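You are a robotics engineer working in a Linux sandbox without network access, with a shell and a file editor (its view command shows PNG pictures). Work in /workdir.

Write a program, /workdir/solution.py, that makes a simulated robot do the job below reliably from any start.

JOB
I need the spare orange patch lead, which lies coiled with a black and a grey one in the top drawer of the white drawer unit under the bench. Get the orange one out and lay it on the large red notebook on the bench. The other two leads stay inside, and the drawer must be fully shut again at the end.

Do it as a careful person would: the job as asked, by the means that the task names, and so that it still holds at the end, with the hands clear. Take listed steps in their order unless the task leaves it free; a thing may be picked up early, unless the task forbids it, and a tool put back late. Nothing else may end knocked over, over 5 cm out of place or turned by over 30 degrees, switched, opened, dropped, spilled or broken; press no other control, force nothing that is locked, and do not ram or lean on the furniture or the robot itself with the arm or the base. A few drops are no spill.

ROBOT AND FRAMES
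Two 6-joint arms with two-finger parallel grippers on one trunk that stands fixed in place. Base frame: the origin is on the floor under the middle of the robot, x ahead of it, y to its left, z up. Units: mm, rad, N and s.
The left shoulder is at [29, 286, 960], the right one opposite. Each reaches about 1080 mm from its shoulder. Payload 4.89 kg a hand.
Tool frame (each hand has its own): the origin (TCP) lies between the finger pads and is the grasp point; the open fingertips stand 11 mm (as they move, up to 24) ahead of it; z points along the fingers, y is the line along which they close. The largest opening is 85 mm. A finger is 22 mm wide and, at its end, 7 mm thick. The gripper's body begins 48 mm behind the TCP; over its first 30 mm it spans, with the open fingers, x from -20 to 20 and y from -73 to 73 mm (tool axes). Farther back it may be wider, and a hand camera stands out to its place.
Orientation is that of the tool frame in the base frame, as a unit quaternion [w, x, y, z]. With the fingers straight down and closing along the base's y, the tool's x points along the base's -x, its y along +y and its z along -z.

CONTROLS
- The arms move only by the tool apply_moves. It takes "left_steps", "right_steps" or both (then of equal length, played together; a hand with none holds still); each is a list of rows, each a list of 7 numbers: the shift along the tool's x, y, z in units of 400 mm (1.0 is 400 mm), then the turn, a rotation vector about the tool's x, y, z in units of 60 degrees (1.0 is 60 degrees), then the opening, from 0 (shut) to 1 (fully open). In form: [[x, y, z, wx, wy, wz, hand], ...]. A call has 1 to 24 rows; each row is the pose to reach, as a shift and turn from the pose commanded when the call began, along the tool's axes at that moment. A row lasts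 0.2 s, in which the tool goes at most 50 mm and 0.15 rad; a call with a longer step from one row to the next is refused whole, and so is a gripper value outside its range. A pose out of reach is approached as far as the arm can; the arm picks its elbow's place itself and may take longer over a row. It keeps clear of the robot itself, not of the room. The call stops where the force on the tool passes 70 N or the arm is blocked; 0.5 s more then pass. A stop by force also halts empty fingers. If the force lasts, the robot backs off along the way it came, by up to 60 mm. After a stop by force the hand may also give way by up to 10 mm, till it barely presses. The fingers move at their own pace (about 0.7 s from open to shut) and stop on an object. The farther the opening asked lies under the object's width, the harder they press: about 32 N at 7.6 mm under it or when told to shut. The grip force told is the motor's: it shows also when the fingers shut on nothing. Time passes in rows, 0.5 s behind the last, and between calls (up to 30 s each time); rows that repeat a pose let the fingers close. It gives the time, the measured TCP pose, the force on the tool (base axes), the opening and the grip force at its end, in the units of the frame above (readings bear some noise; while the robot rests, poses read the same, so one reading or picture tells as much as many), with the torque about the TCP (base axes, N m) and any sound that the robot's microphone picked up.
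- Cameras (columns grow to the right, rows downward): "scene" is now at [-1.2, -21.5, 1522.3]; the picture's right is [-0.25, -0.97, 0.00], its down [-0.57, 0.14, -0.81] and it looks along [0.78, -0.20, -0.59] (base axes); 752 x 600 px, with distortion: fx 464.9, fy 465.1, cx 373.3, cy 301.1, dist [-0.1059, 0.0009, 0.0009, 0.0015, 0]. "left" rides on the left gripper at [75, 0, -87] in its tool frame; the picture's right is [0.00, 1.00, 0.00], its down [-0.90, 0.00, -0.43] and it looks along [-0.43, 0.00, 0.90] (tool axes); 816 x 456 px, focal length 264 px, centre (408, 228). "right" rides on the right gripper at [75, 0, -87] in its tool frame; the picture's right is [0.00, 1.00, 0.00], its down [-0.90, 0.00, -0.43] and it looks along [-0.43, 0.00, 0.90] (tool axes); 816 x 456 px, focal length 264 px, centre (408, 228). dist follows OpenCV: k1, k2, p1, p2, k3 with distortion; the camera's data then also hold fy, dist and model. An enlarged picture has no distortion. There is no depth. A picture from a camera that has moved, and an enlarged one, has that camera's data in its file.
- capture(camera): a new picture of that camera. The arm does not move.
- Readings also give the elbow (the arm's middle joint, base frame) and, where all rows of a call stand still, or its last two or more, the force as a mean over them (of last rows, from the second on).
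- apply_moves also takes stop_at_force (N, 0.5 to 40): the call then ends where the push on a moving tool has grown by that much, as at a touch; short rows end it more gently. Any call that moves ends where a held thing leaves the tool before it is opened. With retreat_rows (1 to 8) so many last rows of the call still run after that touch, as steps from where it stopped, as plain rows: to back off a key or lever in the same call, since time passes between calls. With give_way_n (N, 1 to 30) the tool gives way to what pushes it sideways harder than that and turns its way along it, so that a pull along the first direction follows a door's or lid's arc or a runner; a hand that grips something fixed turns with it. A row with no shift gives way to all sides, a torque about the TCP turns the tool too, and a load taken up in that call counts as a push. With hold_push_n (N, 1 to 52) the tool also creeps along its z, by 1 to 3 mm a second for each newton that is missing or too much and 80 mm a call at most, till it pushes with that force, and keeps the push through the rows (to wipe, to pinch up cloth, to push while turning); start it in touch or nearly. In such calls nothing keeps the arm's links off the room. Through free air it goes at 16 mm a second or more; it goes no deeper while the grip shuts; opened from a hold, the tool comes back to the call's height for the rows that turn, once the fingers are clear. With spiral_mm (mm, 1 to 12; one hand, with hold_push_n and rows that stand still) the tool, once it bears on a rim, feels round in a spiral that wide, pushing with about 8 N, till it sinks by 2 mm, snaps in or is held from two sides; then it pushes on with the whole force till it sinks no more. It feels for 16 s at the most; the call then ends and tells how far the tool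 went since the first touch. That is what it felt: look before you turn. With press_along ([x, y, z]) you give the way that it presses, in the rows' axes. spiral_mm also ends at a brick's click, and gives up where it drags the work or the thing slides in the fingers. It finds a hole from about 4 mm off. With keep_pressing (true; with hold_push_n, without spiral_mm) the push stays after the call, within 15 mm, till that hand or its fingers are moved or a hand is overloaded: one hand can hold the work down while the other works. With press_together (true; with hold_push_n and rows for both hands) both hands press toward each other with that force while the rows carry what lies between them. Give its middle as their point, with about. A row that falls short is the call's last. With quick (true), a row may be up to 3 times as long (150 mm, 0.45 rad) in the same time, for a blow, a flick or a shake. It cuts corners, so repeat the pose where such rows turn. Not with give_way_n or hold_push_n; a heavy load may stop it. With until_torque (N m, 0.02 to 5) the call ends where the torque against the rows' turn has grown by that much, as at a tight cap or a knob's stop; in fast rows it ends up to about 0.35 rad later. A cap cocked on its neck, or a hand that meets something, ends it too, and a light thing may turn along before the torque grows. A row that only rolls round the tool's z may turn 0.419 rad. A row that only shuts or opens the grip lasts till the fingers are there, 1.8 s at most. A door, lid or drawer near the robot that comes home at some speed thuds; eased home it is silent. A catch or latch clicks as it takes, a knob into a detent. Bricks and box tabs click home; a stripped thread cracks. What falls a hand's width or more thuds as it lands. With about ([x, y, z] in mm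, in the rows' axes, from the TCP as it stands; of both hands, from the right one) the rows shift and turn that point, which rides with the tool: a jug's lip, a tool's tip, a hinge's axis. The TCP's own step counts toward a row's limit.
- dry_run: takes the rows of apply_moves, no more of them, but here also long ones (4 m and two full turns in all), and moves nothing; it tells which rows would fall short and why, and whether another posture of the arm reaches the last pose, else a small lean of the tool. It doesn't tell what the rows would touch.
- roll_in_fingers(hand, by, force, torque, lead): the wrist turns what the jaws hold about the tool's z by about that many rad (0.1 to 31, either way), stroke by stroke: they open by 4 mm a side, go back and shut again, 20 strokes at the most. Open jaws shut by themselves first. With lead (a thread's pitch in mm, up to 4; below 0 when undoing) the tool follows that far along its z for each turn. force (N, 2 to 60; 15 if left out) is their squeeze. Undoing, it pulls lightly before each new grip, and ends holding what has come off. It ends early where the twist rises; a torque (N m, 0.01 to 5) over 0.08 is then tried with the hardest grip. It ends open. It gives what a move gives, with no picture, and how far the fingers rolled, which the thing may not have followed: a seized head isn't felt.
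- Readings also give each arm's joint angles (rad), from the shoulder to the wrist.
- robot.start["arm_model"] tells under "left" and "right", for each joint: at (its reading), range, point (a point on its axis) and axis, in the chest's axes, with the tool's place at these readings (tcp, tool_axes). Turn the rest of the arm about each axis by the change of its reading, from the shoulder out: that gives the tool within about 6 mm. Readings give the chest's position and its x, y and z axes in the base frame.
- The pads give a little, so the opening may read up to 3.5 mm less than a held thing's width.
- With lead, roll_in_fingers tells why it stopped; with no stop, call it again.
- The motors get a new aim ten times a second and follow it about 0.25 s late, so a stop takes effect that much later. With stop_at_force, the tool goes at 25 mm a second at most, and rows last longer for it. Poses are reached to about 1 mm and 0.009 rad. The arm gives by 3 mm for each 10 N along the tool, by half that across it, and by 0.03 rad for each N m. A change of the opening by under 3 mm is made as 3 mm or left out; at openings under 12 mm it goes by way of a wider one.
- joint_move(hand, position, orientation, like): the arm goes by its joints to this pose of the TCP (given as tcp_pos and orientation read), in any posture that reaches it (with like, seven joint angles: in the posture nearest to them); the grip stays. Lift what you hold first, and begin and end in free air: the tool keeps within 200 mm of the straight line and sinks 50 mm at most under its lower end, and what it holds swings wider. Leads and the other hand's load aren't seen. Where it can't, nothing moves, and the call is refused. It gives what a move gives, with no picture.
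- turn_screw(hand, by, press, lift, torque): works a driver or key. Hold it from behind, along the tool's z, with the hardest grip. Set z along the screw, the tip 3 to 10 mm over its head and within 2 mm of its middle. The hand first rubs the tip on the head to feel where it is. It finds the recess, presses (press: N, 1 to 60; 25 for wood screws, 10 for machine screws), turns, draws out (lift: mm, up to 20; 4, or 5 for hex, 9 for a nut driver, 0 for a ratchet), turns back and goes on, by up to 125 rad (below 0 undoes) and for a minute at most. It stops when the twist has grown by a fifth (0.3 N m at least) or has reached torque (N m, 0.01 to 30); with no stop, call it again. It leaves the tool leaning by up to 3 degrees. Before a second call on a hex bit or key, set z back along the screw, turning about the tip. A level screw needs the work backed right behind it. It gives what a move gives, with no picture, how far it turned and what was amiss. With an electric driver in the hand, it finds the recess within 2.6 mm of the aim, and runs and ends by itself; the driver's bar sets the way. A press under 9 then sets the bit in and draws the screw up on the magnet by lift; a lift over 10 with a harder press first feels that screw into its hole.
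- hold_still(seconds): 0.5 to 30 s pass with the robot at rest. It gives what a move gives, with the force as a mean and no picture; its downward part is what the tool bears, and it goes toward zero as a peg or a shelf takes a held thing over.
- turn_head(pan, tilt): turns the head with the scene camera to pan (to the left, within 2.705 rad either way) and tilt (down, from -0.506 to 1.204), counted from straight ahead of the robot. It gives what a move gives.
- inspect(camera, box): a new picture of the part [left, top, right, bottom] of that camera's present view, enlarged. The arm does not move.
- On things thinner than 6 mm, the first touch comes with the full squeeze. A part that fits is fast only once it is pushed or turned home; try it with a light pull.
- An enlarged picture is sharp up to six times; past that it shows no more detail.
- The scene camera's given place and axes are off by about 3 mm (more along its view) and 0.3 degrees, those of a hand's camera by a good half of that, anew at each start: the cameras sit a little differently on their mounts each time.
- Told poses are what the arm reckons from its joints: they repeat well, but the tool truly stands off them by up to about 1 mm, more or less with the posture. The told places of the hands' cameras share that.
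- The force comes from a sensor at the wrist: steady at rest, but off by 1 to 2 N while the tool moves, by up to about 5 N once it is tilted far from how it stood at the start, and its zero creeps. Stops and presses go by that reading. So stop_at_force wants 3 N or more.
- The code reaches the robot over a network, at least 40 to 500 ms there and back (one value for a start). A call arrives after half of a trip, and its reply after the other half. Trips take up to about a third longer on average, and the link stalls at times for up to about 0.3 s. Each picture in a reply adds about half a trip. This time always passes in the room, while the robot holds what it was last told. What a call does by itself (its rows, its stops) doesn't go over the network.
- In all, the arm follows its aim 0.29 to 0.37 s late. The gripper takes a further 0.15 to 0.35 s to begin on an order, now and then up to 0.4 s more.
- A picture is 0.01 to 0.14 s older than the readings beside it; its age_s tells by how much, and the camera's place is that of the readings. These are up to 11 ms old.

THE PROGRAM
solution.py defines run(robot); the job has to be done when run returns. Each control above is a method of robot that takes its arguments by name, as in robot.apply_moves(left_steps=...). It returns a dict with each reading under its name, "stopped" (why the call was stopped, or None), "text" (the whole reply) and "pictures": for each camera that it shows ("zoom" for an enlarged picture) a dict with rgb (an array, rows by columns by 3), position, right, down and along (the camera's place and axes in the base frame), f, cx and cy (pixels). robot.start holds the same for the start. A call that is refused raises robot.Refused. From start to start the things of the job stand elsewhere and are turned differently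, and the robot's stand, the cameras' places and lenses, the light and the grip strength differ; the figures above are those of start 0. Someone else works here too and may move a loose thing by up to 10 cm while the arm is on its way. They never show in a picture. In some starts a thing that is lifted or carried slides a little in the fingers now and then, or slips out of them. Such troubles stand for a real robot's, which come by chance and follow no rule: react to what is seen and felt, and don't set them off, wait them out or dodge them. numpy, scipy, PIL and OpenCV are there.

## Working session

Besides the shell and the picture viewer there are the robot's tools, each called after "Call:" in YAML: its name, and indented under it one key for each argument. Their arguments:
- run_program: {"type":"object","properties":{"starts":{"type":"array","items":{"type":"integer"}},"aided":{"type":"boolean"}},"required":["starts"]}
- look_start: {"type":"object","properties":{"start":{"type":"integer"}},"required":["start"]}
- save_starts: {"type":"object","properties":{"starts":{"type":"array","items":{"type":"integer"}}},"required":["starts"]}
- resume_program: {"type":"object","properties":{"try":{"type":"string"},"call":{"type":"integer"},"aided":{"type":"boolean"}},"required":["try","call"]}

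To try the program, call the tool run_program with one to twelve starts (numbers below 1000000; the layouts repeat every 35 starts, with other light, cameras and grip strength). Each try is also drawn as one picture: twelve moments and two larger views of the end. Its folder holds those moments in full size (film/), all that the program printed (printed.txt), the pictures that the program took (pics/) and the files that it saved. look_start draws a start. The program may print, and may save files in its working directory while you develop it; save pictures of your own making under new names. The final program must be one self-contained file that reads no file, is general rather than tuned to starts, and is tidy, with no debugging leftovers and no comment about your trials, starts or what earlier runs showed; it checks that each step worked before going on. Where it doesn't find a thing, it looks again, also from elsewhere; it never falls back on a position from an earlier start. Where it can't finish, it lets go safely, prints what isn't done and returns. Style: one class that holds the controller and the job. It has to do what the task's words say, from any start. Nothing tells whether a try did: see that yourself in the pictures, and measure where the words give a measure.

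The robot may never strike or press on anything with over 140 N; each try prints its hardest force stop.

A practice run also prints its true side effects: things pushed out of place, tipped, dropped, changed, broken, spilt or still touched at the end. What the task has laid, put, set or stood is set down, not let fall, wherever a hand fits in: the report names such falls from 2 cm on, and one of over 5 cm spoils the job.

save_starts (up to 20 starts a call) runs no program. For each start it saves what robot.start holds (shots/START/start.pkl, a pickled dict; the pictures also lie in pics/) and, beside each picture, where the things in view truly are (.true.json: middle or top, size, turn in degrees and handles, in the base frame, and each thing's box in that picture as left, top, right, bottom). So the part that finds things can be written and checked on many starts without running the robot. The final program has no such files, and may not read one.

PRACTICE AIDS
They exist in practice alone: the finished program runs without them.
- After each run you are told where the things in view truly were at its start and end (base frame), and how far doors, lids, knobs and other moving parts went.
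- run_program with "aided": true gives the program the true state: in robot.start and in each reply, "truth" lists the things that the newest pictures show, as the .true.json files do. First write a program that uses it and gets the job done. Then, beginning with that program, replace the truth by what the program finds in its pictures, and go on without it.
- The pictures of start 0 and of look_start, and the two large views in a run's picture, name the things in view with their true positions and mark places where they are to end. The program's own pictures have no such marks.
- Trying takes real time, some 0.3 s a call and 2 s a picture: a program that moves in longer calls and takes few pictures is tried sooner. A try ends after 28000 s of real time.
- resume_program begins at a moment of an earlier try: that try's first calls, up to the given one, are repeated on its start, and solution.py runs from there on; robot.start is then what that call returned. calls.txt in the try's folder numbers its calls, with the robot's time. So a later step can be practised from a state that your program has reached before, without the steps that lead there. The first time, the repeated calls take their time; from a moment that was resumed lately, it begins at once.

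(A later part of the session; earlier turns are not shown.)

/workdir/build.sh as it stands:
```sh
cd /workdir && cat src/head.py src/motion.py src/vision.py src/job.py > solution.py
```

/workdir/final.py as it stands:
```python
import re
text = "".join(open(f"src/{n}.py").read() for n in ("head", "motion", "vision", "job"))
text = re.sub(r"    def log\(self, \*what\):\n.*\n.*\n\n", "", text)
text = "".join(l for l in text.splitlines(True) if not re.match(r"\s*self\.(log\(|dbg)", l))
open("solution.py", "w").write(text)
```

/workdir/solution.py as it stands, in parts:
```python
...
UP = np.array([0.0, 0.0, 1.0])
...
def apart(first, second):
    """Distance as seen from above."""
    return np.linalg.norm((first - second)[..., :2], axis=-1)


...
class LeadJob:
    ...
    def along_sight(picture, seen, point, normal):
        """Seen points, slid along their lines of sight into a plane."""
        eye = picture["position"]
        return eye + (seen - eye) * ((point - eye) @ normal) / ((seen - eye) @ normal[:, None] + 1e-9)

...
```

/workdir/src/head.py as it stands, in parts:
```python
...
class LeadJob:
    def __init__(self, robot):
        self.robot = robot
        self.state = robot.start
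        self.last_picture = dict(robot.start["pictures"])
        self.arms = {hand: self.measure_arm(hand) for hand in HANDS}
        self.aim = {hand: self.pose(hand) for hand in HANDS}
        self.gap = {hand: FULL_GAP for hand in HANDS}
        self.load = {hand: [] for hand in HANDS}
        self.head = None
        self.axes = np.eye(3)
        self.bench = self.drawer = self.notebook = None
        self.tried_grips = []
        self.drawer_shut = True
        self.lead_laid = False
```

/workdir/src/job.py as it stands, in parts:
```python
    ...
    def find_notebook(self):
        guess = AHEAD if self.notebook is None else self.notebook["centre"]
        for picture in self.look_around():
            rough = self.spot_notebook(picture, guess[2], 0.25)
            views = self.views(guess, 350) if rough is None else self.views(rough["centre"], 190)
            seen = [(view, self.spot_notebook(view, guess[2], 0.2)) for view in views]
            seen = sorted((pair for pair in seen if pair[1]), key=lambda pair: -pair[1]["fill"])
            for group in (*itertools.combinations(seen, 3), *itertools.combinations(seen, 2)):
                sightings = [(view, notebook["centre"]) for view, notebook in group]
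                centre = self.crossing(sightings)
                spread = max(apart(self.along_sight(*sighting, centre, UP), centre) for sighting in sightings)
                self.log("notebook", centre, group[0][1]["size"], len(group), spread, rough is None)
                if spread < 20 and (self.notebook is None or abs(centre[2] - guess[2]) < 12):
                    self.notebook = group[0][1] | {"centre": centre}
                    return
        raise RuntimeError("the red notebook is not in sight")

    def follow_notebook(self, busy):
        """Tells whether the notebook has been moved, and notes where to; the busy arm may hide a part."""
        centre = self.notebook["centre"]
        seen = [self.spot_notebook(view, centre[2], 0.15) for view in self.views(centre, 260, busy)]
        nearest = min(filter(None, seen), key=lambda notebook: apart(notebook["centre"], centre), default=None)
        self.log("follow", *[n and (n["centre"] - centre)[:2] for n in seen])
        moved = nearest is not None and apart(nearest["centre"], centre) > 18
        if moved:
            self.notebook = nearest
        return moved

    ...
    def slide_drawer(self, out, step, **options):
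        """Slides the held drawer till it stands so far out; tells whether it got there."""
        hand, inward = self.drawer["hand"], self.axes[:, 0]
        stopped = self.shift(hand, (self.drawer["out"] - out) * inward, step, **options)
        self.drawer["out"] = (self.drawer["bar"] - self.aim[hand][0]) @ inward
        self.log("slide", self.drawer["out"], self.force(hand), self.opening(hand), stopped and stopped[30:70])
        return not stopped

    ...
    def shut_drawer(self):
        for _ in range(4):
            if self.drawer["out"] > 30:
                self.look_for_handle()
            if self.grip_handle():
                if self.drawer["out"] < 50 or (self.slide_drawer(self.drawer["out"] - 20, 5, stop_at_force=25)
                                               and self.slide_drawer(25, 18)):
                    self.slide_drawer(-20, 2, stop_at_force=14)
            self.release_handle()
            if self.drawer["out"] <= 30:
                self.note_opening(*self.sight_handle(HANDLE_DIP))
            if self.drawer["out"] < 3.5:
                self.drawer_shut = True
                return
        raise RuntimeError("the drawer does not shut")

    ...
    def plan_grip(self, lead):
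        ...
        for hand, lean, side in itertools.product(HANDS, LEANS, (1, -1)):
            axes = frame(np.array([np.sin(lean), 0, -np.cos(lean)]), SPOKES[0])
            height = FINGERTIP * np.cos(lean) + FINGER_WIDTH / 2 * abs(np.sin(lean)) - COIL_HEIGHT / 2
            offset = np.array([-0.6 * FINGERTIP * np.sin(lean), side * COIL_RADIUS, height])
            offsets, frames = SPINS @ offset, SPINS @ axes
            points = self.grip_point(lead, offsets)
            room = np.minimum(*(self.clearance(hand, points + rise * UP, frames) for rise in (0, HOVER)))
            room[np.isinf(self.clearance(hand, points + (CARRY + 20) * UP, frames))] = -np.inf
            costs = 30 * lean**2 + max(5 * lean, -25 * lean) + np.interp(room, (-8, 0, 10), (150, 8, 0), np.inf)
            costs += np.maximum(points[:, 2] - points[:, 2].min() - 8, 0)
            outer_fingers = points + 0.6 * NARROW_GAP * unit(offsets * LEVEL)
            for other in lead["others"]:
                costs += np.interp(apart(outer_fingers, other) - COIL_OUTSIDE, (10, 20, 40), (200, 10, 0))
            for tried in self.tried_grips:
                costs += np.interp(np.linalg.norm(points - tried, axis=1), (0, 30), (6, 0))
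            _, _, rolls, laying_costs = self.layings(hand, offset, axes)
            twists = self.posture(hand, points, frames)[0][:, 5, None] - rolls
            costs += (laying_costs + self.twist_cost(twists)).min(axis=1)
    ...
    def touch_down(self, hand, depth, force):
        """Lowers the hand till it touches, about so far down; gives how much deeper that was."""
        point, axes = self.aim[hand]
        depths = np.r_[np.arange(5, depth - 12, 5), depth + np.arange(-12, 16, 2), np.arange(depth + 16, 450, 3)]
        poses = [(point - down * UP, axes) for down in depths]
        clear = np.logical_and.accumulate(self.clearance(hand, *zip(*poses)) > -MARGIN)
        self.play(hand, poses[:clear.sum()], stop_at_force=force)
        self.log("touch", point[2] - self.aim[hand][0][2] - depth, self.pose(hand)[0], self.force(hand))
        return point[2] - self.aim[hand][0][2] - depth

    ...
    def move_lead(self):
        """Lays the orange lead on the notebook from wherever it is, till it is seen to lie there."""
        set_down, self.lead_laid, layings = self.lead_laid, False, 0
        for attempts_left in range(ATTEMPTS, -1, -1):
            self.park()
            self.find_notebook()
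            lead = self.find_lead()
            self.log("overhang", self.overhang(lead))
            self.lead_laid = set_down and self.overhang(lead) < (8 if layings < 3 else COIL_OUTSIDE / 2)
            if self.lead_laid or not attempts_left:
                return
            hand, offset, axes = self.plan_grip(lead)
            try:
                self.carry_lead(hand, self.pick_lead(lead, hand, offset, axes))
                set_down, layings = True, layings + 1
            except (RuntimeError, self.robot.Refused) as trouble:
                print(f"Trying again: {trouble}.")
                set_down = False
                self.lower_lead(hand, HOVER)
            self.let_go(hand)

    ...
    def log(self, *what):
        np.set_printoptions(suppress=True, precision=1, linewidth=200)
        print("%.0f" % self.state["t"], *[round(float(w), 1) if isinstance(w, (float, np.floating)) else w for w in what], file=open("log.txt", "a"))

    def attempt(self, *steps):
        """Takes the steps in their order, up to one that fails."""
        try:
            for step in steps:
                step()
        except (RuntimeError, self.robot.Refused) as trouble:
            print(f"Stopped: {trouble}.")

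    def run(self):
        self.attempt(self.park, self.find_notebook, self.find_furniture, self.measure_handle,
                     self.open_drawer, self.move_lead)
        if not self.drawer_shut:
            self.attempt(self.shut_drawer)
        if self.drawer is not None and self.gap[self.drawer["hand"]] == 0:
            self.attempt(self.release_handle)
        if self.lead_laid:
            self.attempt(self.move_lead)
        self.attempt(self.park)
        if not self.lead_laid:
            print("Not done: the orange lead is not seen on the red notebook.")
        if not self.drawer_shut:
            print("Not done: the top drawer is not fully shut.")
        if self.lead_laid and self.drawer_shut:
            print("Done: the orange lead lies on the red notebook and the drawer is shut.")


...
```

```bash
cd /workdir && python - <<'EOF'
p='src/job.py'
t=open(p).read()
def rep(a,b):
    global t
    assert t.count(a)==1,(a,t.count(a))
    t=t.replace(a,b)
rep('''                spread = max(apart(self.along_sight(*sighting, centre, UP), centre) for sighting in sightings)
''','''                spread = max(apart(self.along_sight(*pair, centre, UP), centre) for pair in sightings)
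''')
rep('''        """Tells whether the notebook has been moved, and notes where to; the busy arm may hide a part."""
''','''        """Tells whether the notebook has been moved, and notes where to; the arm may hide a part."""
''')
rep('''        nearest = min(filter(None, seen), key=lambda notebook: apart(notebook["centre"], centre), default=None)
''','''        nearest = min(filter(None, seen), key=lambda book: apart(book["centre"], centre), default=None)
''')
rep('''                if self.drawer["out"] < 50 or (self.slide_drawer(self.drawer["out"] - 20, 5, stop_at_force=25)
                                               and self.slide_drawer(25, 18)):
''','''                out = self.drawer["out"]
                if out < 50 or (self.slide_drawer(out - 20, 5, stop_at_force=25)
                                and self.slide_drawer(25, 18)):
''')
rep('''            costs = 30 * lean**2 + max(5 * lean, -25 * lean) + np.interp(room, (-8, 0, 10), (150, 8, 0), np.inf)
''','''            costs = np.interp(room, (-8, 0, 10), (150, 8, 0), np.inf)
            costs += 30 * lean**2 + max(5 * lean, -25 * lean)
''')
rep('''        depths = np.r_[np.arange(5, depth - 12, 5), depth + np.arange(-12, 16, 2), np.arange(depth + 16, 450, 3)]
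''','''        depths = np.r_[np.arange(5, depth - 12, 5), depth + np.arange(-12, 16, 2),
                       np.arange(depth + 16, 450, 3)]
''')
rep('''        except (RuntimeError, self.robot.Refused) as trouble:
            print(f"Stopped: {trouble}.")
''','''        except (RuntimeError, ValueError, self.robot.Refused) as trouble:
            print(f"Stopped: {trouble}.")
''')
open(p,'w').write(t)
EOF
python final.py && python -m py_compile solution.py && awk 'length>104 {print FNR": "length": "$0}' solution.py; python -c "
import numpy as np; print(issubclass(np.linalg.LinAlgError, ValueError))"
```

```text
171: 106:         reached = np.all((angles > least + 0.03) & (angles < most - 0.03), axis=1) & (angles[:, 2] > 0.25)
173: 108:         for places, boxes, margin in ((centres, TRUNK, 0), (centres @ self.axes, self.furniture(), MARGIN)):
176: 108:                 distance = np.linalg.norm(np.maximum(beyond, 0), axis=2) + np.minimum(beyond.max(axis=2), 0)
291: 105:         if np.linalg.norm(point - LOOKOUT[hand]) > 10 or np.linalg.norm(turn_vector(now.T @ axes)) > 0.1:
384: 106:                   for outline in self.outlines(picture, (tint < most_tint) & (green > least_light), 0.12)]
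521: 108:         """Middle and axis of the orange coil from several views, and how many rings' worth of marks fit."""
625: 105:                    for rough in self.spot_rings(picture, self.orangeness(picture), level, 300, 0.55)[:1])
693: 106:         way = [(before + self.axes @ (6, 0, rise), steep) for rise in (90, 0) if self.drawer["out"] > 250]
764: 105:         """Poses that hold a coil, gripped so, over the notebook or short of it, with rolls and costs."""
801: 105:             room = np.minimum(*(self.clearance(hand, points + rise * UP, frames) for rise in (0, HOVER)))
808: 106:                 costs += np.interp(apart(outer_fingers, other) - COIL_OUTSIDE, (10, 20, 40), (200, 10, 0))
878: 105:         """Lowers a held coil till it rests. One that droops touches early, and is then pressed level."""
True
```

Call:
run_program:
  starts: [107,109,111,112,113,115,116,122,140,146,153,159]

```text
start 107: the program ran to its end; ended at 147 s after 96 calls; force stops 0; side effects: none; picture: runs/023_start107/film.png
truly, at the start (base frame, mm): notebook middle [947.0, 74.0, 766.0], turned 150.0 degrees; top pedestal drawer middle [1106.0, -70.0, 503.0], slid to 0.0 (shut 0.0, open 455.0)
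truly, at the end (base frame, mm): coiled patch lead middle [950.0, 73.0, 782.0], turned -3.0 degrees; notebook middle [947.0, 74.0, 766.0], turned 150.0 degrees; top pedestal drawer middle [1106.0, -70.0, 503.0], slid to -0.0 (shut 0.0, open 455.0)
truly, parts that move: top pedestal drawer slides from 0 (shut) to 455 (open) mm: 0 at the start, 0 to 430.5 on the way, -0 at the end; middle pedestal drawer slides from 0 (shut) to 455 (open) mm: 0 at the start, 0 to 0 on the way, 0 at the end; ink pad lid turns from 0 (shut) to 115 (open) degrees: -0 at the start, -0 to -0 on the way, -0 at the end; depth knob turns from 0 (shut) to 300 (open) degrees: 127 at the start, 127 to 127 on the way, 127 at the end; pick tin lid turns from 0 (shut) to 115 (open) degrees: -0 at the start, -0 to -0 on the way, -0 at the end; rate knob turns from 0 (shut) to 300 (open) degrees: 90 at the start, 90 to 90 on the way, 90 at the end; chorus pedal footswitch slides from 0 (shut) to 4 (open) mm: -0 at the start, -0 to -0 on the way, -0 at the end
Done: the orange lead lies on the red notebook and the drawer is shut.

start 109: the program ran to its end; ended at 142 s after 98 calls; force stops 0; side effects: none; picture: runs/023_start109/film.png
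truly, at the start (base frame, mm): notebook middle [964.0, -28.0, 766.0], turned 115.0 degrees; top pedestal drawer middle [1106.0, -20.0, 503.0], slid to 0.0 (shut 0.0, open 455.0)
truly, at the end (base frame, mm): coiled patch lead middle [964.0, -25.0, 782.0], turned -31.0 degrees; notebook middle [964.0, -28.0, 766.0], turned 115.0 degrees; top pedestal drawer middle [1106.0, -20.0, 503.0], slid to -0.0 (shut 0.0, open 455.0)
truly, parts that move: top pedestal drawer slides from 0 (shut) to 455 (open) mm: 0 at the start, 0 to 433.2 on the way, -0 at the end; middle pedestal drawer slides from 0 (shut) to 455 (open) mm: 0 at the start, 0 to 0 on the way, 0 at the end; ink pad lid turns from 0 (shut) to 115 (open) degrees: -0 at the start, -0 to -0 on the way, -0 at the end; depth knob turns from 0 (shut) to 300 (open) degrees: 127 at the start, 127 to 127 on the way, 127 at the end; chorus pedal footswitch slides from 0 (shut) to 4 (open) mm: -0 at the start, -0 to -0 on the way, -0 at the end
Done: the orange lead lies on the red notebook and the drawer is shut.

start 111: the program ran to its end; ended at 151 s after 96 calls; force stops 0; side effects: none; picture: runs/023_start111/film.png
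truly, at the start (base frame, mm): notebook middle [944.0, 95.0, 766.0], turned 157.0 degrees; top pedestal drawer middle [1106.0, -20.0, 503.0], slid to 0.0 (shut 0.0, open 455.0)
truly, at the end (base frame, mm): coiled patch lead middle [942.0, 97.0, 782.0], turned 144.0 degrees; notebook middle [944.0, 95.0, 766.0], turned 157.0 degrees; top pedestal drawer middle [1106.0, -20.0, 503.0], slid to -0.0 (shut 0.0, open 455.0)
truly, parts that move: top pedestal drawer slides from 0 (shut) to 455 (open) mm: 0 at the start, 0 to 435.4 on the way, -0 at the end; middle pedestal drawer slides from 0 (shut) to 455 (open) mm: 0 at the start, 0 to 0 on the way, 0 at the end; ink pad lid turns from 0 (shut) to 115 (open) degrees: -0 at the start, -0 to -0 on the way, -0 at the end; pick tin lid turns from 0 (shut) to 115 (open) degrees: -0 at the start, -0 to -0 on the way, -0 at the end; chorus pedal footswitch slides from 0 (shut) to 4 (open) mm: -0 at the start, -0 to -0 on the way, -0 at the end; depth knob turns from 0 (shut) to 300 (open) degrees: 127 at the start, 127 to 127 on the way, 127 at the end; rate knob turns from 0 (shut) to 300 (open) degrees: 90 at the start, 90 to 90 on the way, 90 at the end
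Done: the orange lead lies on the red notebook and the drawer is shut.

start 112: the program ran to its end; ended at 132 s after 97 calls; force stops 0; side effects: none; picture: runs/023_start112/film.png
truly, at the start (base frame, mm): notebook middle [931.0, -85.0, 766.0], turned -159.0 degrees; top pedestal drawer middle [1106.0, -120.0, 503.0], slid to 0.0 (shut 0.0, open 455.0)
truly, at the end (base frame, mm): coiled patch lead middle [927.0, -92.0, 782.0], turned -50.0 degrees; notebook middle [931.0, -85.0, 766.0], turned -159.0 degrees; top pedestal drawer middle [1106.0, -120.0, 503.0], slid to -0.0 (shut 0.0, open 455.0)
truly, parts that move: top pedestal drawer slides from 0 (shut) to 455 (open) mm: 0 at the start, 0 to 433.2 on the way, -0 at the end; middle pedestal drawer slides from 0 (shut) to 455 (open) mm: 0 at the start, 0 to 0 on the way, 0 at the end; ink pad lid turns from 0 (shut) to 115 (open) degrees: -0 at the start, -0 to -0 on the way, -0 at the end; depth knob turns from 0 (shut) to 300 (open) degrees: 127 at the start, 127 to 127 on the way, 127 at the end; chorus pedal footswitch slides from 0 (shut) to 4 (open) mm: -0 at the start, -0 to -0 on the way, -0 at the end
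Done: the orange lead lies on the red notebook and the drawer is shut.

start 113: the program ran to its end; ended at 173 s after 98 calls; force stops 0; side effects: none; picture: runs/023_start113/film.png
truly, at the start (base frame, mm): notebook middle [1011.0, -26.0, 766.0], turned 130.0 degrees; top pedestal drawer middle [1156.0, -70.0, 503.0], slid to 0.0 (shut 0.0, open 455.0)
truly, at the end (base frame, mm): coiled patch lead middle [1010.0, -27.0, 782.0], turned -14.0 degrees; notebook middle [1011.0, -26.0, 766.0], turned 130.0 degrees; top pedestal drawer middle [1156.0, -70.0, 503.0], slid to -0.0 (shut 0.0, open 455.0)
truly, parts that move: top pedestal drawer slides from 0 (shut) to 455 (open) mm: 0 at the start, 0 to 455 on the way, -0 at the end; middle pedestal drawer slides from 0 (shut) to 455 (open) mm: 0 at the start, 0 to 0 on the way, 0 at the end; ink pad lid turns from 0 (shut) to 115 (open) degrees: -0 at the start, -0 to -0 on the way, -0 at the end; pick tin lid turns from 0 (shut) to 115 (open) degrees: -0 at the start, -0 to -0 on the way, -0 at the end; chorus pedal footswitch slides from 0 (shut) to 4 (open) mm: -0 at the start, -0 to -0 on the way, -0 at the end; depth knob turns from 0 (shut) to 300 (open) degrees: 127 at the start, 127 to 127 on the way, 127 at the end; rate knob turns from 0 (shut) to 300 (open) degrees: 90 at the start, 90 to 90 on the way, 90 at the end
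Done: the orange lead lies on the red notebook and the drawer is shut.

start 115: the program ran to its end; ended at 173 s after 96 calls; force stops 0; side effects: none; picture: runs/023_start115/film.png
truly, at the start (base frame, mm): notebook middle [951.0, -76.0, 766.0], turned -154.0 degrees; top pedestal drawer middle [1106.0, -70.0, 503.0], slid to 0.0 (shut 0.0, open 455.0)
truly, at the end (base frame, mm): coiled patch lead middle [952.0, -82.0, 782.0], turned -50.0 degrees; notebook middle [951.0, -76.0, 766.0], turned -153.0 degrees; top pedestal drawer middle [1106.0, -70.0, 503.0], slid to -0.0 (shut 0.0, open 455.0)
truly, parts that move: top pedestal drawer slides from 0 (shut) to 455 (open) mm: 0 at the start, 0 to 431.8 on the way, -0 at the end; middle pedestal drawer slides from 0 (shut) to 455 (open) mm: 0 at the start, 0 to 0 on the way, 0 at the end; ink pad lid turns from 0 (shut) to 115 (open) degrees: -0 at the start, -0 to -0 on the way, -0 at the end; depth knob turns from 0 (shut) to 300 (open) degrees: 127 at the start, 127 to 127 on the way, 127 at the end; chorus pedal footswitch slides from 0 (shut) to 4 (open) mm: -0 at the start, -0 to -0 on the way, -0 at the end; rate knob turns from 0 (shut) to 300 (open) degrees: 90 at the start, 90 to 90 on the way, 90 at the end
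Done: the orange lead lies on the red notebook and the drawer is shut.

start 116: the program ran to its end; ended at 137 s after 98 calls; force stops 0; side effects: none; picture: runs/023_start116/film.png
truly, at the start (base frame, mm): notebook middle [1018.0, 29.0, 766.0], turned 71.0 degrees; top pedestal drawer middle [1156.0, -20.0, 503.0], slid to 0.0 (shut 0.0, open 455.0)
truly, at the end (base frame, mm): coiled patch lead middle [1014.0, 28.0, 782.0], turned -30.0 degrees; notebook middle [1018.0, 29.0, 766.0], turned 71.0 degrees; top pedestal drawer middle [1156.0, -20.0, 503.0], slid to -0.0 (shut 0.0, open 455.0)
truly, parts that move: top pedestal drawer slides from 0 (shut) to 455 (open) mm: 0 at the start, 0 to 455 on the way, -0 at the end; middle pedestal drawer slides from 0 (shut) to 455 (open) mm: 0 at the start, 0 to 0 on the way, 0 at the end; ink pad lid turns from 0 (shut) to 115 (open) degrees: -0 at the start, -0 to -0 on the way, -0 at the end; chorus pedal footswitch slides from 0 (shut) to 4 (open) mm: -0 at the start, -0 to -0 on the way, -0 at the end; pick tin lid turns from 0 (shut) to 115 (open) degrees: -0 at the start, -0 to -0 on the way, -0 at the end
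Done: the orange lead lies on the red notebook and the drawer is shut.

start 122: the program ran to its end; ended at 190 s after 126 calls; force stops 0; side effects: none; picture: runs/023_start122/film.png
truly, at the start (base frame, mm): notebook middle [1033.0, 29.0, 766.0], turned 11.0 degrees; top pedestal drawer middle [1156.0, -120.0, 503.0], slid to 0.0 (shut 0.0, open 455.0)
truly, at the end (base frame, mm): coiled patch lead middle [1035.0, 27.0, 782.0], turned -20.0 degrees; notebook middle [1033.0, 29.0, 766.0], turned 11.0 degrees; top pedestal drawer middle [1156.0, -120.0, 503.0], slid to -0.0 (shut 0.0, open 455.0)
truly, parts that move: top pedestal drawer slides from 0 (shut) to 455 (open) mm: 0 at the start, 0 to 455 on the way, -0 at the end; middle pedestal drawer slides from 0 (shut) to 455 (open) mm: 0 at the start, 0 to 0 on the way, 0 at the end; ink pad lid turns from 0 (shut) to 115 (open) degrees: -0 at the start, -0 to -0 on the way, -0 at the end; depth knob turns from 0 (shut) to 300 (open) degrees: 127 at the start, 127 to 127 on the way, 127 at the end; rate knob turns from 0 (shut) to 300 (open) degrees: 90 at the start, 90 to 90 on the way, 90 at the end; pick tin lid turns from 0 (shut) to 115 (open) degrees: -0 at the start, -0 to -0 on the way, -0 at the end; chorus pedal footswitch slides from 0 (shut) to 4 (open) mm: -0 at the start, -0 to -0 on the way, -0 at the end
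Trying again: stopped in row 5 (left hand): the held thing left the tool; the commanded pose is now the measured one.
Done: the orange lead lies on the red notebook and the drawer is shut.

start 140: the program ran to its end; ended at 147 s after 97 calls; force stops 0; side effects: none; picture: runs/023_start140/film.png
truly, at the start (base frame, mm): notebook middle [959.0, -189.0, 766.0], turned 128.0 degrees; top pedestal drawer middle [1106.0, -70.0, 503.0], slid to 0.0 (shut 0.0, open 455.0)
truly, at the end (base frame, mm): coiled patch lead middle [958.0, -190.0, 782.0], turned -61.0 degrees; notebook middle [959.0, -189.0, 766.0], turned 128.0 degrees; top pedestal drawer middle [1106.0, -70.0, 503.0], slid to -0.0 (shut 0.0, open 455.0)
truly, parts that move: top pedestal drawer slides from 0 (shut) to 455 (open) mm: 0 at the start, 0 to 432.9 on the way, -0 at the end; middle pedestal drawer slides from 0 (shut) to 455 (open) mm: 0 at the start, 0 to 0 on the way, 0 at the end; ink pad lid turns from 0 (shut) to 115 (open) degrees: -0 at the start, -0 to -0 on the way, -0 at the end
Done: the orange lead lies on the red notebook and the drawer is shut.

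start 146: the program ran to its end; ended at 180 s after 96 calls; force stops 0; side effects: none; picture: runs/023_start146/film.png
truly, at the start (base frame, mm): notebook middle [944.0, 95.0, 766.0], turned 157.0 degrees; top pedestal drawer middle [1106.0, -20.0, 503.0], slid to 0.0 (shut 0.0, open 455.0)
truly, at the end (base frame, mm): coiled patch lead middle [939.0, 96.0, 782.0], turned 154.0 degrees; notebook middle [944.0, 95.0, 766.0], turned 157.0 degrees; top pedestal drawer middle [1106.0, -20.0, 503.0], slid to 0.0 (shut 0.0, open 455.0)
truly, parts that move: top pedestal drawer slides from 0 (shut) to 455 (open) mm: 0 at the start, 0 to 432.7 on the way, 0 at the end; middle pedestal drawer slides from 0 (shut) to 455 (open) mm: 0 at the start, 0 to 0 on the way, 0 at the end; ink pad lid turns from 0 (shut) to 115 (open) degrees: -0 at the start, -0 to -0 on the way, -0 at the end; pick tin lid turns from 0 (shut) to 115 (open) degrees: -0 at the start, -0 to -0 on the way, -0 at the end; chorus pedal footswitch slides from 0 (shut) to 4 (open) mm: -0 at the start, -0 to -0 on the way, -0 at the end; depth knob turns from 0 (shut) to 300 (open) degrees: 127 at the start, 127 to 127 on the way, 127 at the end; rate knob turns from 0 (shut) to 300 (open) degrees: 90 at the start, 90 to 90 on the way, 90 at the end
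Done: the orange lead lies on the red notebook and the drawer is shut.

start 153: the program ran to its end; ended at 138 s after 97 calls; force stops 0; side effects: none; picture: runs/023_start153/film.png
truly, at the start (base frame, mm): notebook middle [962.0, -187.0, 766.0], turned 123.0 degrees; top pedestal drawer middle [1106.0, -70.0, 503.0], slid to 0.0 (shut 0.0, open 455.0)
truly, at the end (base frame, mm): coiled patch lead middle [967.0, -186.0, 782.0], turned 41.0 degrees; notebook middle [962.0, -187.0, 766.0], turned 123.0 degrees; top pedestal drawer middle [1106.0, -70.0, 503.0], slid to 0.0 (shut 0.0, open 455.0)
truly, parts that move: top pedestal drawer slides from 0 (shut) to 455 (open) mm: 0 at the start, 0 to 433.5 on the way, 0 at the end; middle pedestal drawer slides from 0 (shut) to 455 (open) mm: 0 at the start, 0 to 0 on the way, 0 at the end; ink pad lid turns from 0 (shut) to 115 (open) degrees: -0 at the start, -0 to -0 on the way, -0 at the end
Done: the orange lead lies on the red notebook and the drawer is shut.

start 159: the program ran to its end; ended at 145 s after 97 calls; force stops 0; side effects: none; picture: runs/023_start159/film.png
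truly, at the start (base frame, mm): notebook middle [917.0, 151.0, 766.0], turned 164.0 degrees; top pedestal drawer middle [1056.0, -70.0, 503.0], slid to 0.0 (shut 0.0, open 455.0)
truly, at the end (base frame, mm): coiled patch lead middle [916.0, 151.0, 782.0], turned 6.0 degrees; notebook middle [917.0, 151.0, 766.0], turned 164.0 degrees; top pedestal drawer middle [1056.0, -70.0, 503.0], slid to 0.0 (shut 0.0, open 455.0)
truly, parts that move: top pedestal drawer slides from 0 (shut) to 455 (open) mm: 0 at the start, 0 to 385.3 on the way, 0 at the end; middle pedestal drawer slides from 0 (shut) to 455 (open) mm: 0 at the start, 0 to 0 on the way, 0 at the end; ink pad lid turns from 0 (shut) to 115 (open) degrees: -0 at the start, -0 to -0 on the way, -0 at the end; pick tin lid turns from 0 (shut) to 115 (open) degrees: -0 at the start, -0 to -0 on the way, -0 at the end; depth knob turns from 0 (shut) to 300 (open) degrees: 127 at the start, 127 to 127 on the way, 127 at the end; chorus pedal footswitch slides from 0 (shut) to 4 (open) mm: -0 at the start, -0 to -0 on the way, -0 at the end; rate knob turns from 0 (shut) to 300 (open) degrees: 90 at the start, 90 to 90 on the way, 90 at the end
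Done: the orange lead lies on the red notebook and the drawer is shut.
```

View /workdir/runs/023_start122/film.png

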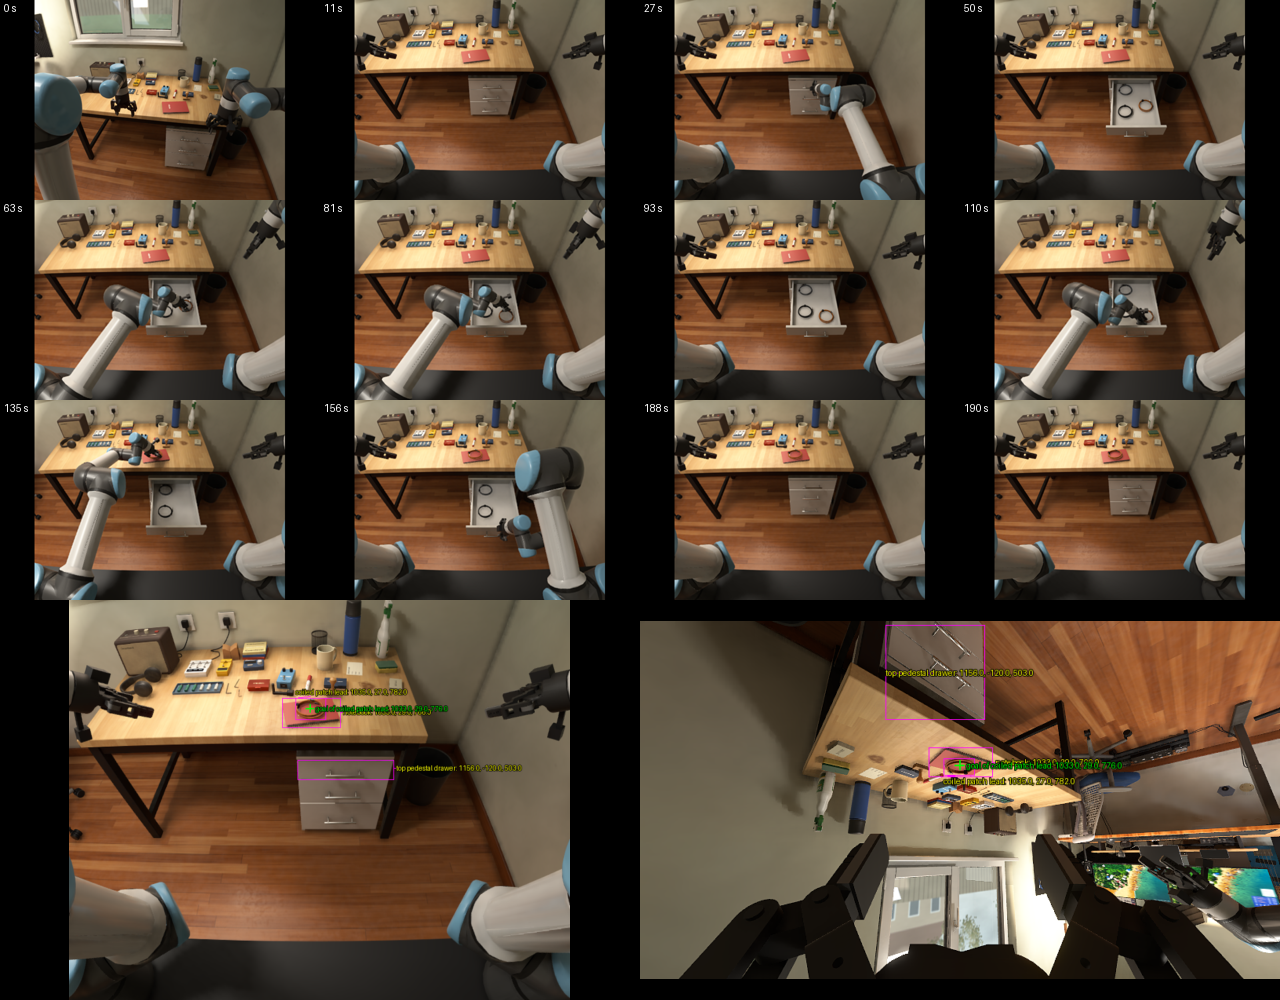

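```bash
cd /workdir && ls runs/023_start122 runs/023_start122/pics | head -100; sed -n 38,75p runs/023_start122/calls.txt | cut -c1-260
```

```text
runs/023_start122:
calls.txt
film
film.png
pics
printed.txt
solution.py

runs/023_start122/pics:
000_left.json
000_left.png
000_right.json
000_right.png
000_scene.json
000_scene.png
005_scene.json
005_scene.png
008_zoom.json
008_zoom.png
009_zoom.json
009_zoom.png
010_zoom.json
010_zoom.png
011_scene.json
011_scene.png
012_zoom.json
012_zoom.png
015_zoom.json
015_zoom.png
017_zoom.json
017_zoom.png
036_scene.json
036_scene.png
037_zoom.json
037_zoom.png
038_zoom.json
038_zoom.png
039_zoom.json
039_zoom.png
040_scene.json
040_scene.png
043_zoom.json
043_zoom.png
044_zoom.json
044_zoom.png
045_zoom.json
045_zoom.png
046_zoom.json
046_zoom.png
050_zoom.json
050_zoom.png
051_zoom.json
051_zoom.png
052_left.json
052_left.png
059_zoom.json
059_zoom.png
060_zoom.json
060_zoom.png
061_left.json
061_left.png
071_scene.json
071_scene.png
073_zoom.json
073_zoom.png
074_zoom.json
074_zoom.png
075_zoom.json
075_zoom.png
076_scene.json
076_scene.png
079_zoom.json
079_zoom.png
080_zoom.json
080_zoom.png
082_zoom.json
082_zoom.png
083_zoom.json
083_zoom.png
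086_zoom.json
086_zoom.png
087_zoom.json
087_zoom.png
088_left.json
088_left.png
095_zoom.json
095_zoom.png
096_zoom.json
096_zoom.png
097_left.json
097_left.png
103_zoom.json
103_zoom.png
104_zoom.json
104_zoom.png
112_scene.json
112_scene.png
113_zoom.json
113_zoom.png
114_zoom.json
38 56.3 s inspect
39 56.9 s inspect
40 63.1 s apply_moves
41 63.2 s inspect
42 63.5 s inspect
43 63.7 s capture
44 65.2 s apply_moves
45 68.7 s apply_moves
46 69.7 s apply_moves
47 71.4 s apply_moves
48 73.2 s apply_moves
49 73.4 s inspect
50 73.6 s inspect
51 73.9 s capture
52 75.9 s apply_moves
53 78.5 s apply_moves
54 80.6 s apply_moves
55 82.2 s apply_moves
56 87.1 s apply_moves
57 89.2 s apply_moves
58 89.3 s capture
59 91.5 s apply_moves
60 91.6 s inspect
61 91.9 s inspect
62 92.3 s inspect
63 92.7 s capture
64 95.3 s apply_moves
65 97.5 s apply_moves
66 97.6 s inspect
67 97.9 s inspect
68 98.1 s inspect
69 98.6 s inspect
70 104.6 s apply_moves
71 104.8 s inspect
72 105.0 s inspect
73 105.3 s capture
74 106.8 s apply_moves
75 110.3 s apply_moves
```

```bash
cd /workdir && cat runs/022_start85/log.txt | cut -c1-150 | head -60; python - <<'EOF'
import glob,re,numpy as np
seen={}
for f in sorted(glob.glob('/workdir/runs/*/log.txt')):
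    m=re.search(r'(\d+)_start(\d+)/',f)
    if not m: continue
    L=open(f).read().splitlines()
    def first(k):
        for l in L:
            if l.split()[1]==k:
                return [float(x) for x in re.findall(r'-?\d+\.?\d*',l.split(None,2)[2])]
    try:
        nb,un,le=first('notebook'),first('unit'),first('lead')
        seen[int(m.group(2))%35]=(nb[:2],un[:2],un[4],un[8],le[:2])
    except Exception as e: pass
for k in sorted(seen):
    nb,bar,w,edge,le=seen[k]
    x0=min(le[0],edge-150)
    t=(edge-x0)/(nb[0]-x0)
    y=le[1]+t*(nb[1]-le[1])
    print(k,'nb',nb,'bar',bar,'w',w,'edge',edge,'lead',le,'cross off centre %.0f of %.0f'%(y-bar[1],w/2-45))
EOF
```

```text
10 notebook [ 970.1 -106.9  773.5] [155.8 219.6] 3 6.7 False
10 unit [ 879.6 -124.2  504.9] 3 419.9 567.4 0.1 767.0 846.4 (0.0, 0.9)
19 bar [ 866.8 -119.   516.4] (0.32, 180)
26 handle 11.6 [-2.7  0.1  1. ]
29 slide 30.0 [ 5.6 -1.3  1.1] 11.6 None
34 slide 391.8 [ 5.  -2.2  0.5] 11.6 None
37 slide 436.8 [ 6.1 -2.   1.6] 11.6 None
50 notebook [ 969.7 -106.7  773.5] [148.2 210. ] 3 6.2 False
56 lead [ 717.6 -215.5  501.3] [-0.7  1.3] [2.72, 2.72, 2.72]
56 others [665.4 -53.6] [897.4 -65.3] [ 715.6 -221.5]
56 overhang inf
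56 plan 3.7 right [-42.4  31.1  16.5] lean 14.0
64 lead [ 715.2 -215.   500. ] [ 0.4 -0.2] [1.78, 1.89, 1.89, 1.89]
70 touch 1.3 [ 673.1 -184.3  515.3] [-0.3 -0.9  1. ]
73 grip 11.2 [ 0.6 -0.7  2.6]
74 lead [ 711.4 -215.2  539.6] [ 0.5 -0.1] [1.53, 1.56, 1.58, 1.56]
74 hold [-3.8 -0.2 -0.2] 11.2
74 lay 1.2 [926.3 -82.6 919. ]
80 lay 1.2 [926.3 -82.6 919. ]
85 follow [3.  0.1] [-6.4  4.8]
89 touch -44.5 [926.6 -82.8 843.5] [ 0.8 -0.6  0.8]
100 notebook [ 970.  -107.5  771.8] [146.9 207.2] 3 5.1 False
100 lead [ 972.8 -109.1  783.1] [-1.1 -0.1] [2.5, 2.53, 2.56]
100 others [ 964.8 -109.1]
100 overhang -12.9
100 plan 3.6 right [-47.2  23.3  16.5] lean 14.0
109 lead [ 968.5 -108.6  782.1] [-0.8 -0.4] [1.83, 1.86, 1.89, 1.86]
115 touch 1.1 [921.5 -85.1 797.6] [-0.5  0.2  1.4]
118 grip 10.8 [ 1.3 -0.5  2.4]
119 lead [ 965.7 -107.2  820.6] [-0.2  0.8] [1.44, 1.44, 1.44, 1.33]
119 hold [-2.8  1.4 -1.5] 10.8
119 lay 0.9 [925.7 -85.7 917.3]
123 lay 0.9 [925.7 -85.7 917.3]
124 follow [5.1 0.9] [-4.5  3.2]
132 touch -2.2 [925.6 -85.6 799.5] [ 0.1 -0.3  1.6]
142 notebook [ 970.1 -107.   773.2] [147.3 208.1] 3 6.9 False
142 lead [ 973.5 -109.6  782.9] [-0.5  0.5] [2.69, 2.69, 2.67]
142 others [ 967.5 -107.6]
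142 overhang -12.3
148 opening 436.8 (0.4, 166)
162 handle 11.6 [0.1 0.8 0.9]
164 slide 416.8 [-2.8 -1.1  3.1] 11.6 None
170 slide 25.0 [-2.7 -4.7  1.3] 11.6 None
173 slide 1.6 [-0.7 -3.7  0.9] 11.6 : the force on the tool changed by as mu
181 opening 0.0 (0.33, 170)
185 notebook [ 969.5 -106.5  773.5] [147.3 207.7] 3 6.9 False
185 lead [ 973.5 -108.9  783.4] [-1.1 -0.6] [2.53, 2.53, 2.61]
185 others [ 967.5 -106.9]
185 overhang -12.7
0 nb [957.0, -188.6] bar [863.1, -78.6] w 421.0 edge 837.1 lead [751.6, -172.6] cross off centre -103 of 166
1 nb [942.8, 150.9] bar [866.1, -75.8] w 424.5 edge 845.2 lead [713.2, -161.4] cross off centre 104 of 167
2 nb [944.3, 74.3] bar [867.1, -67.3] w 418.5 edge 841.1 lead [774.8, -171.8] cross off centre 41 of 164
3 nb [897.1, -8.3] bar [828.2, -74.4] w 418.9 edge 799.1 lead [713.0, -166.4] cross off centre 4 of 164
4 nb [966.5, -23.4] bar [866.3, -32.1] w 423.5 edge 806.3 lead [714.0, -112.6] cross off centre -37 of 167
5 nb [954.2, -117.1] bar [863.2, -115.5] w 424.2 edge 843.0 lead [684.7, -205.8] cross off centre -38 of 167
6 nb [939.3, 93.7] bar [871.6, -22.1] w 420.3 edge 842.6 lead [754.4, -113.5] cross off centre 35 of 165
7 nb [928.0, -86.3] bar [872.4, -121.9] w 422.3 edge 846.1 lead [699.6, -209.9] cross off centre -8 of 166
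8 nb [1011.8, -20.5] bar [926.9, -62.3] w 421.3 edge 899.9 lead [737.7, -167.2] cross off centre -18 of 166
9 nb [901.4, -134.5] bar [822.8, -74.8] w 425.9 edge 796.7 lead [709.3, -175.1] cross off centre -76 of 168
10 nb [947.9, -77.3] bar [869.5, -70.1] w 419.8 edge 839.7 lead [758.1, -171.9] cross off centre -47 of 165
11 nb [1015.3, 33.4] bar [908.2, -14.5] w 422.1 edge 884.2 lead [740.5, -119.2] cross off centre -23 of 166
12 nb [918.2, 100.4] bar [868.5, -19.9] w 418.5 edge 839.5 lead [823.9, -114.2] cross off centre 46 of 164
13 nb [960.5, -182.7] bar [876.5, -66.5] w 426.3 edge 853.4 lead [804.3, -169.8] cross off centre -111 of 168
14 nb [937.5, -92.7] bar [879.5, -75.3] w 421.7 edge 847.4 lead [812.5, -170.6] cross off centre -47 of 166
15 nb [970.1, -106.9] bar [879.6, -124.2] w 419.9 edge 846.4 lead [717.6, -215.5] cross off centre -32 of 165
16 nb [957.2, 133.2] bar [873.2, -30.6] w 425.5 edge 844.0 lead [705.8, -116.9] cross off centre 56 of 168
17 nb [1033.2, 31.1] bar [925.8, -115.1] w 419.7 edge 893.9 lead [737.2, -216.1] cross off centre 30 of 165
18 nb [934.1, 29.8] bar [883.8, -65.3] w 428.8 edge 866.1 lead [828.9, -155.9] cross off centre 37 of 169
19 nb [915.1, 150.4] bar [821.1, -72.0] w 419.7 edge 793.2 lead [711.9, -173.2] cross off centre 77 of 165
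```

```bash
cd /workdir && python - <<'EOF'
def edit(p,*pairs):
    t=open(p).read()
    for a,b in pairs:
        assert t.count(a)==1,(a,t.count(a))
        t=t.replace(a,b)
    open(p,'w').write(t)
edit('src/job.py',
 ("except (RuntimeError, ValueError, self.robot.Refused) as trouble","except self.troubles as trouble"),
 ("except (RuntimeError, self.robot.Refused) as trouble","except self.troubles as trouble"),
 ("self.attempt(self.shut_drawer)","self.attempt(self.park, self.shut_drawer)"))
edit('src/head.py',
 ("        self.state = robot.start\n","        self.troubles = (RuntimeError, ValueError, robot.Refused)\n        self.state = robot.start\n"))
EOF
python final.py && python -m py_compile solution.py && grep -n -B2 -A1 "# -----" solution.py; grep -n "open(\|dbg\|self.log\|truth" solution.py; tail -36 solution.py; md5sum solution.py
```

```text
108-        self.lead_laid = False
109-
110:    # ------------------------------------------------------------------ arm model
111-
--
182-        return self.rooms(hand, points, frames).min(axis=1)
183-
184:    # ------------------------------------------------------------------ motion
185-
--
295-            self.set_gap(hand, FULL_GAP)
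296-
297:    # ------------------------------------------------------------------ cameras
298-
--
375-                and contour.min() > 1 and np.all(contour < np.array(mask.shape[::-1]) - 2)]
376-
377:    # ------------------------------------------------------------------ finding the furniture
378-
--
465-        return bar @ self.axes[:, 0] + ahead[ndimage.gaussian_filter1d(light, 3, order=1).argmax()]
466-
467:    # ------------------------------------------------------------------ finding the loose things
468-
--
539-                "support": np.sum(np.abs(misses(ring)) < 6) / len(SPOKES)}
540-
541:    # ------------------------------------------------------------------ looking
542-
--
642-        return lead if lead and lead["support"] > 0.6 else None
643-
644:    # ------------------------------------------------------------------ the drawer
645-
--
760-        raise RuntimeError("the drawer does not shut")
761-
762:    # ------------------------------------------------------------------ the lead
763-
--
917-            self.let_go(hand)
918-
919:    # ------------------------------------------------------------------ the job
920-
            except self.troubles as trouble:
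                print(f"Trying again: {trouble}.")
                set_down = False
                self.lower_lead(hand, HOVER)
            self.let_go(hand)

    # ------------------------------------------------------------------ the job

    def attempt(self, *steps):
        """Takes the steps in their order, up to one that fails."""
        try:
            for step in steps:
                step()
        except self.troubles as trouble:
            print(f"Stopped: {trouble}.")

    def run(self):
        self.attempt(self.park, self.find_notebook, self.find_furniture, self.measure_handle,
                     self.open_drawer, self.move_lead)
        if not self.drawer_shut:
            self.attempt(self.park, self.shut_drawer)
        if self.drawer is not None and self.gap[self.drawer["hand"]] == 0:
            self.attempt(self.release_handle)
        if self.lead_laid:
            self.attempt(self.move_lead)
        self.attempt(self.park)
        if not self.lead_laid:
            print("Not done: the orange lead is not seen on the red notebook.")
        if not self.drawer_shut:
            print("Not done: the top drawer is not fully shut.")
        if self.lead_laid and self.drawer_shut:
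            print("Done: the orange lead lies on the red notebook and the drawer is shut.")


def run(robot):
    LeadJob(robot).run()
d32292f1ac8cc4c3b028972b095d596f  solution.py
```

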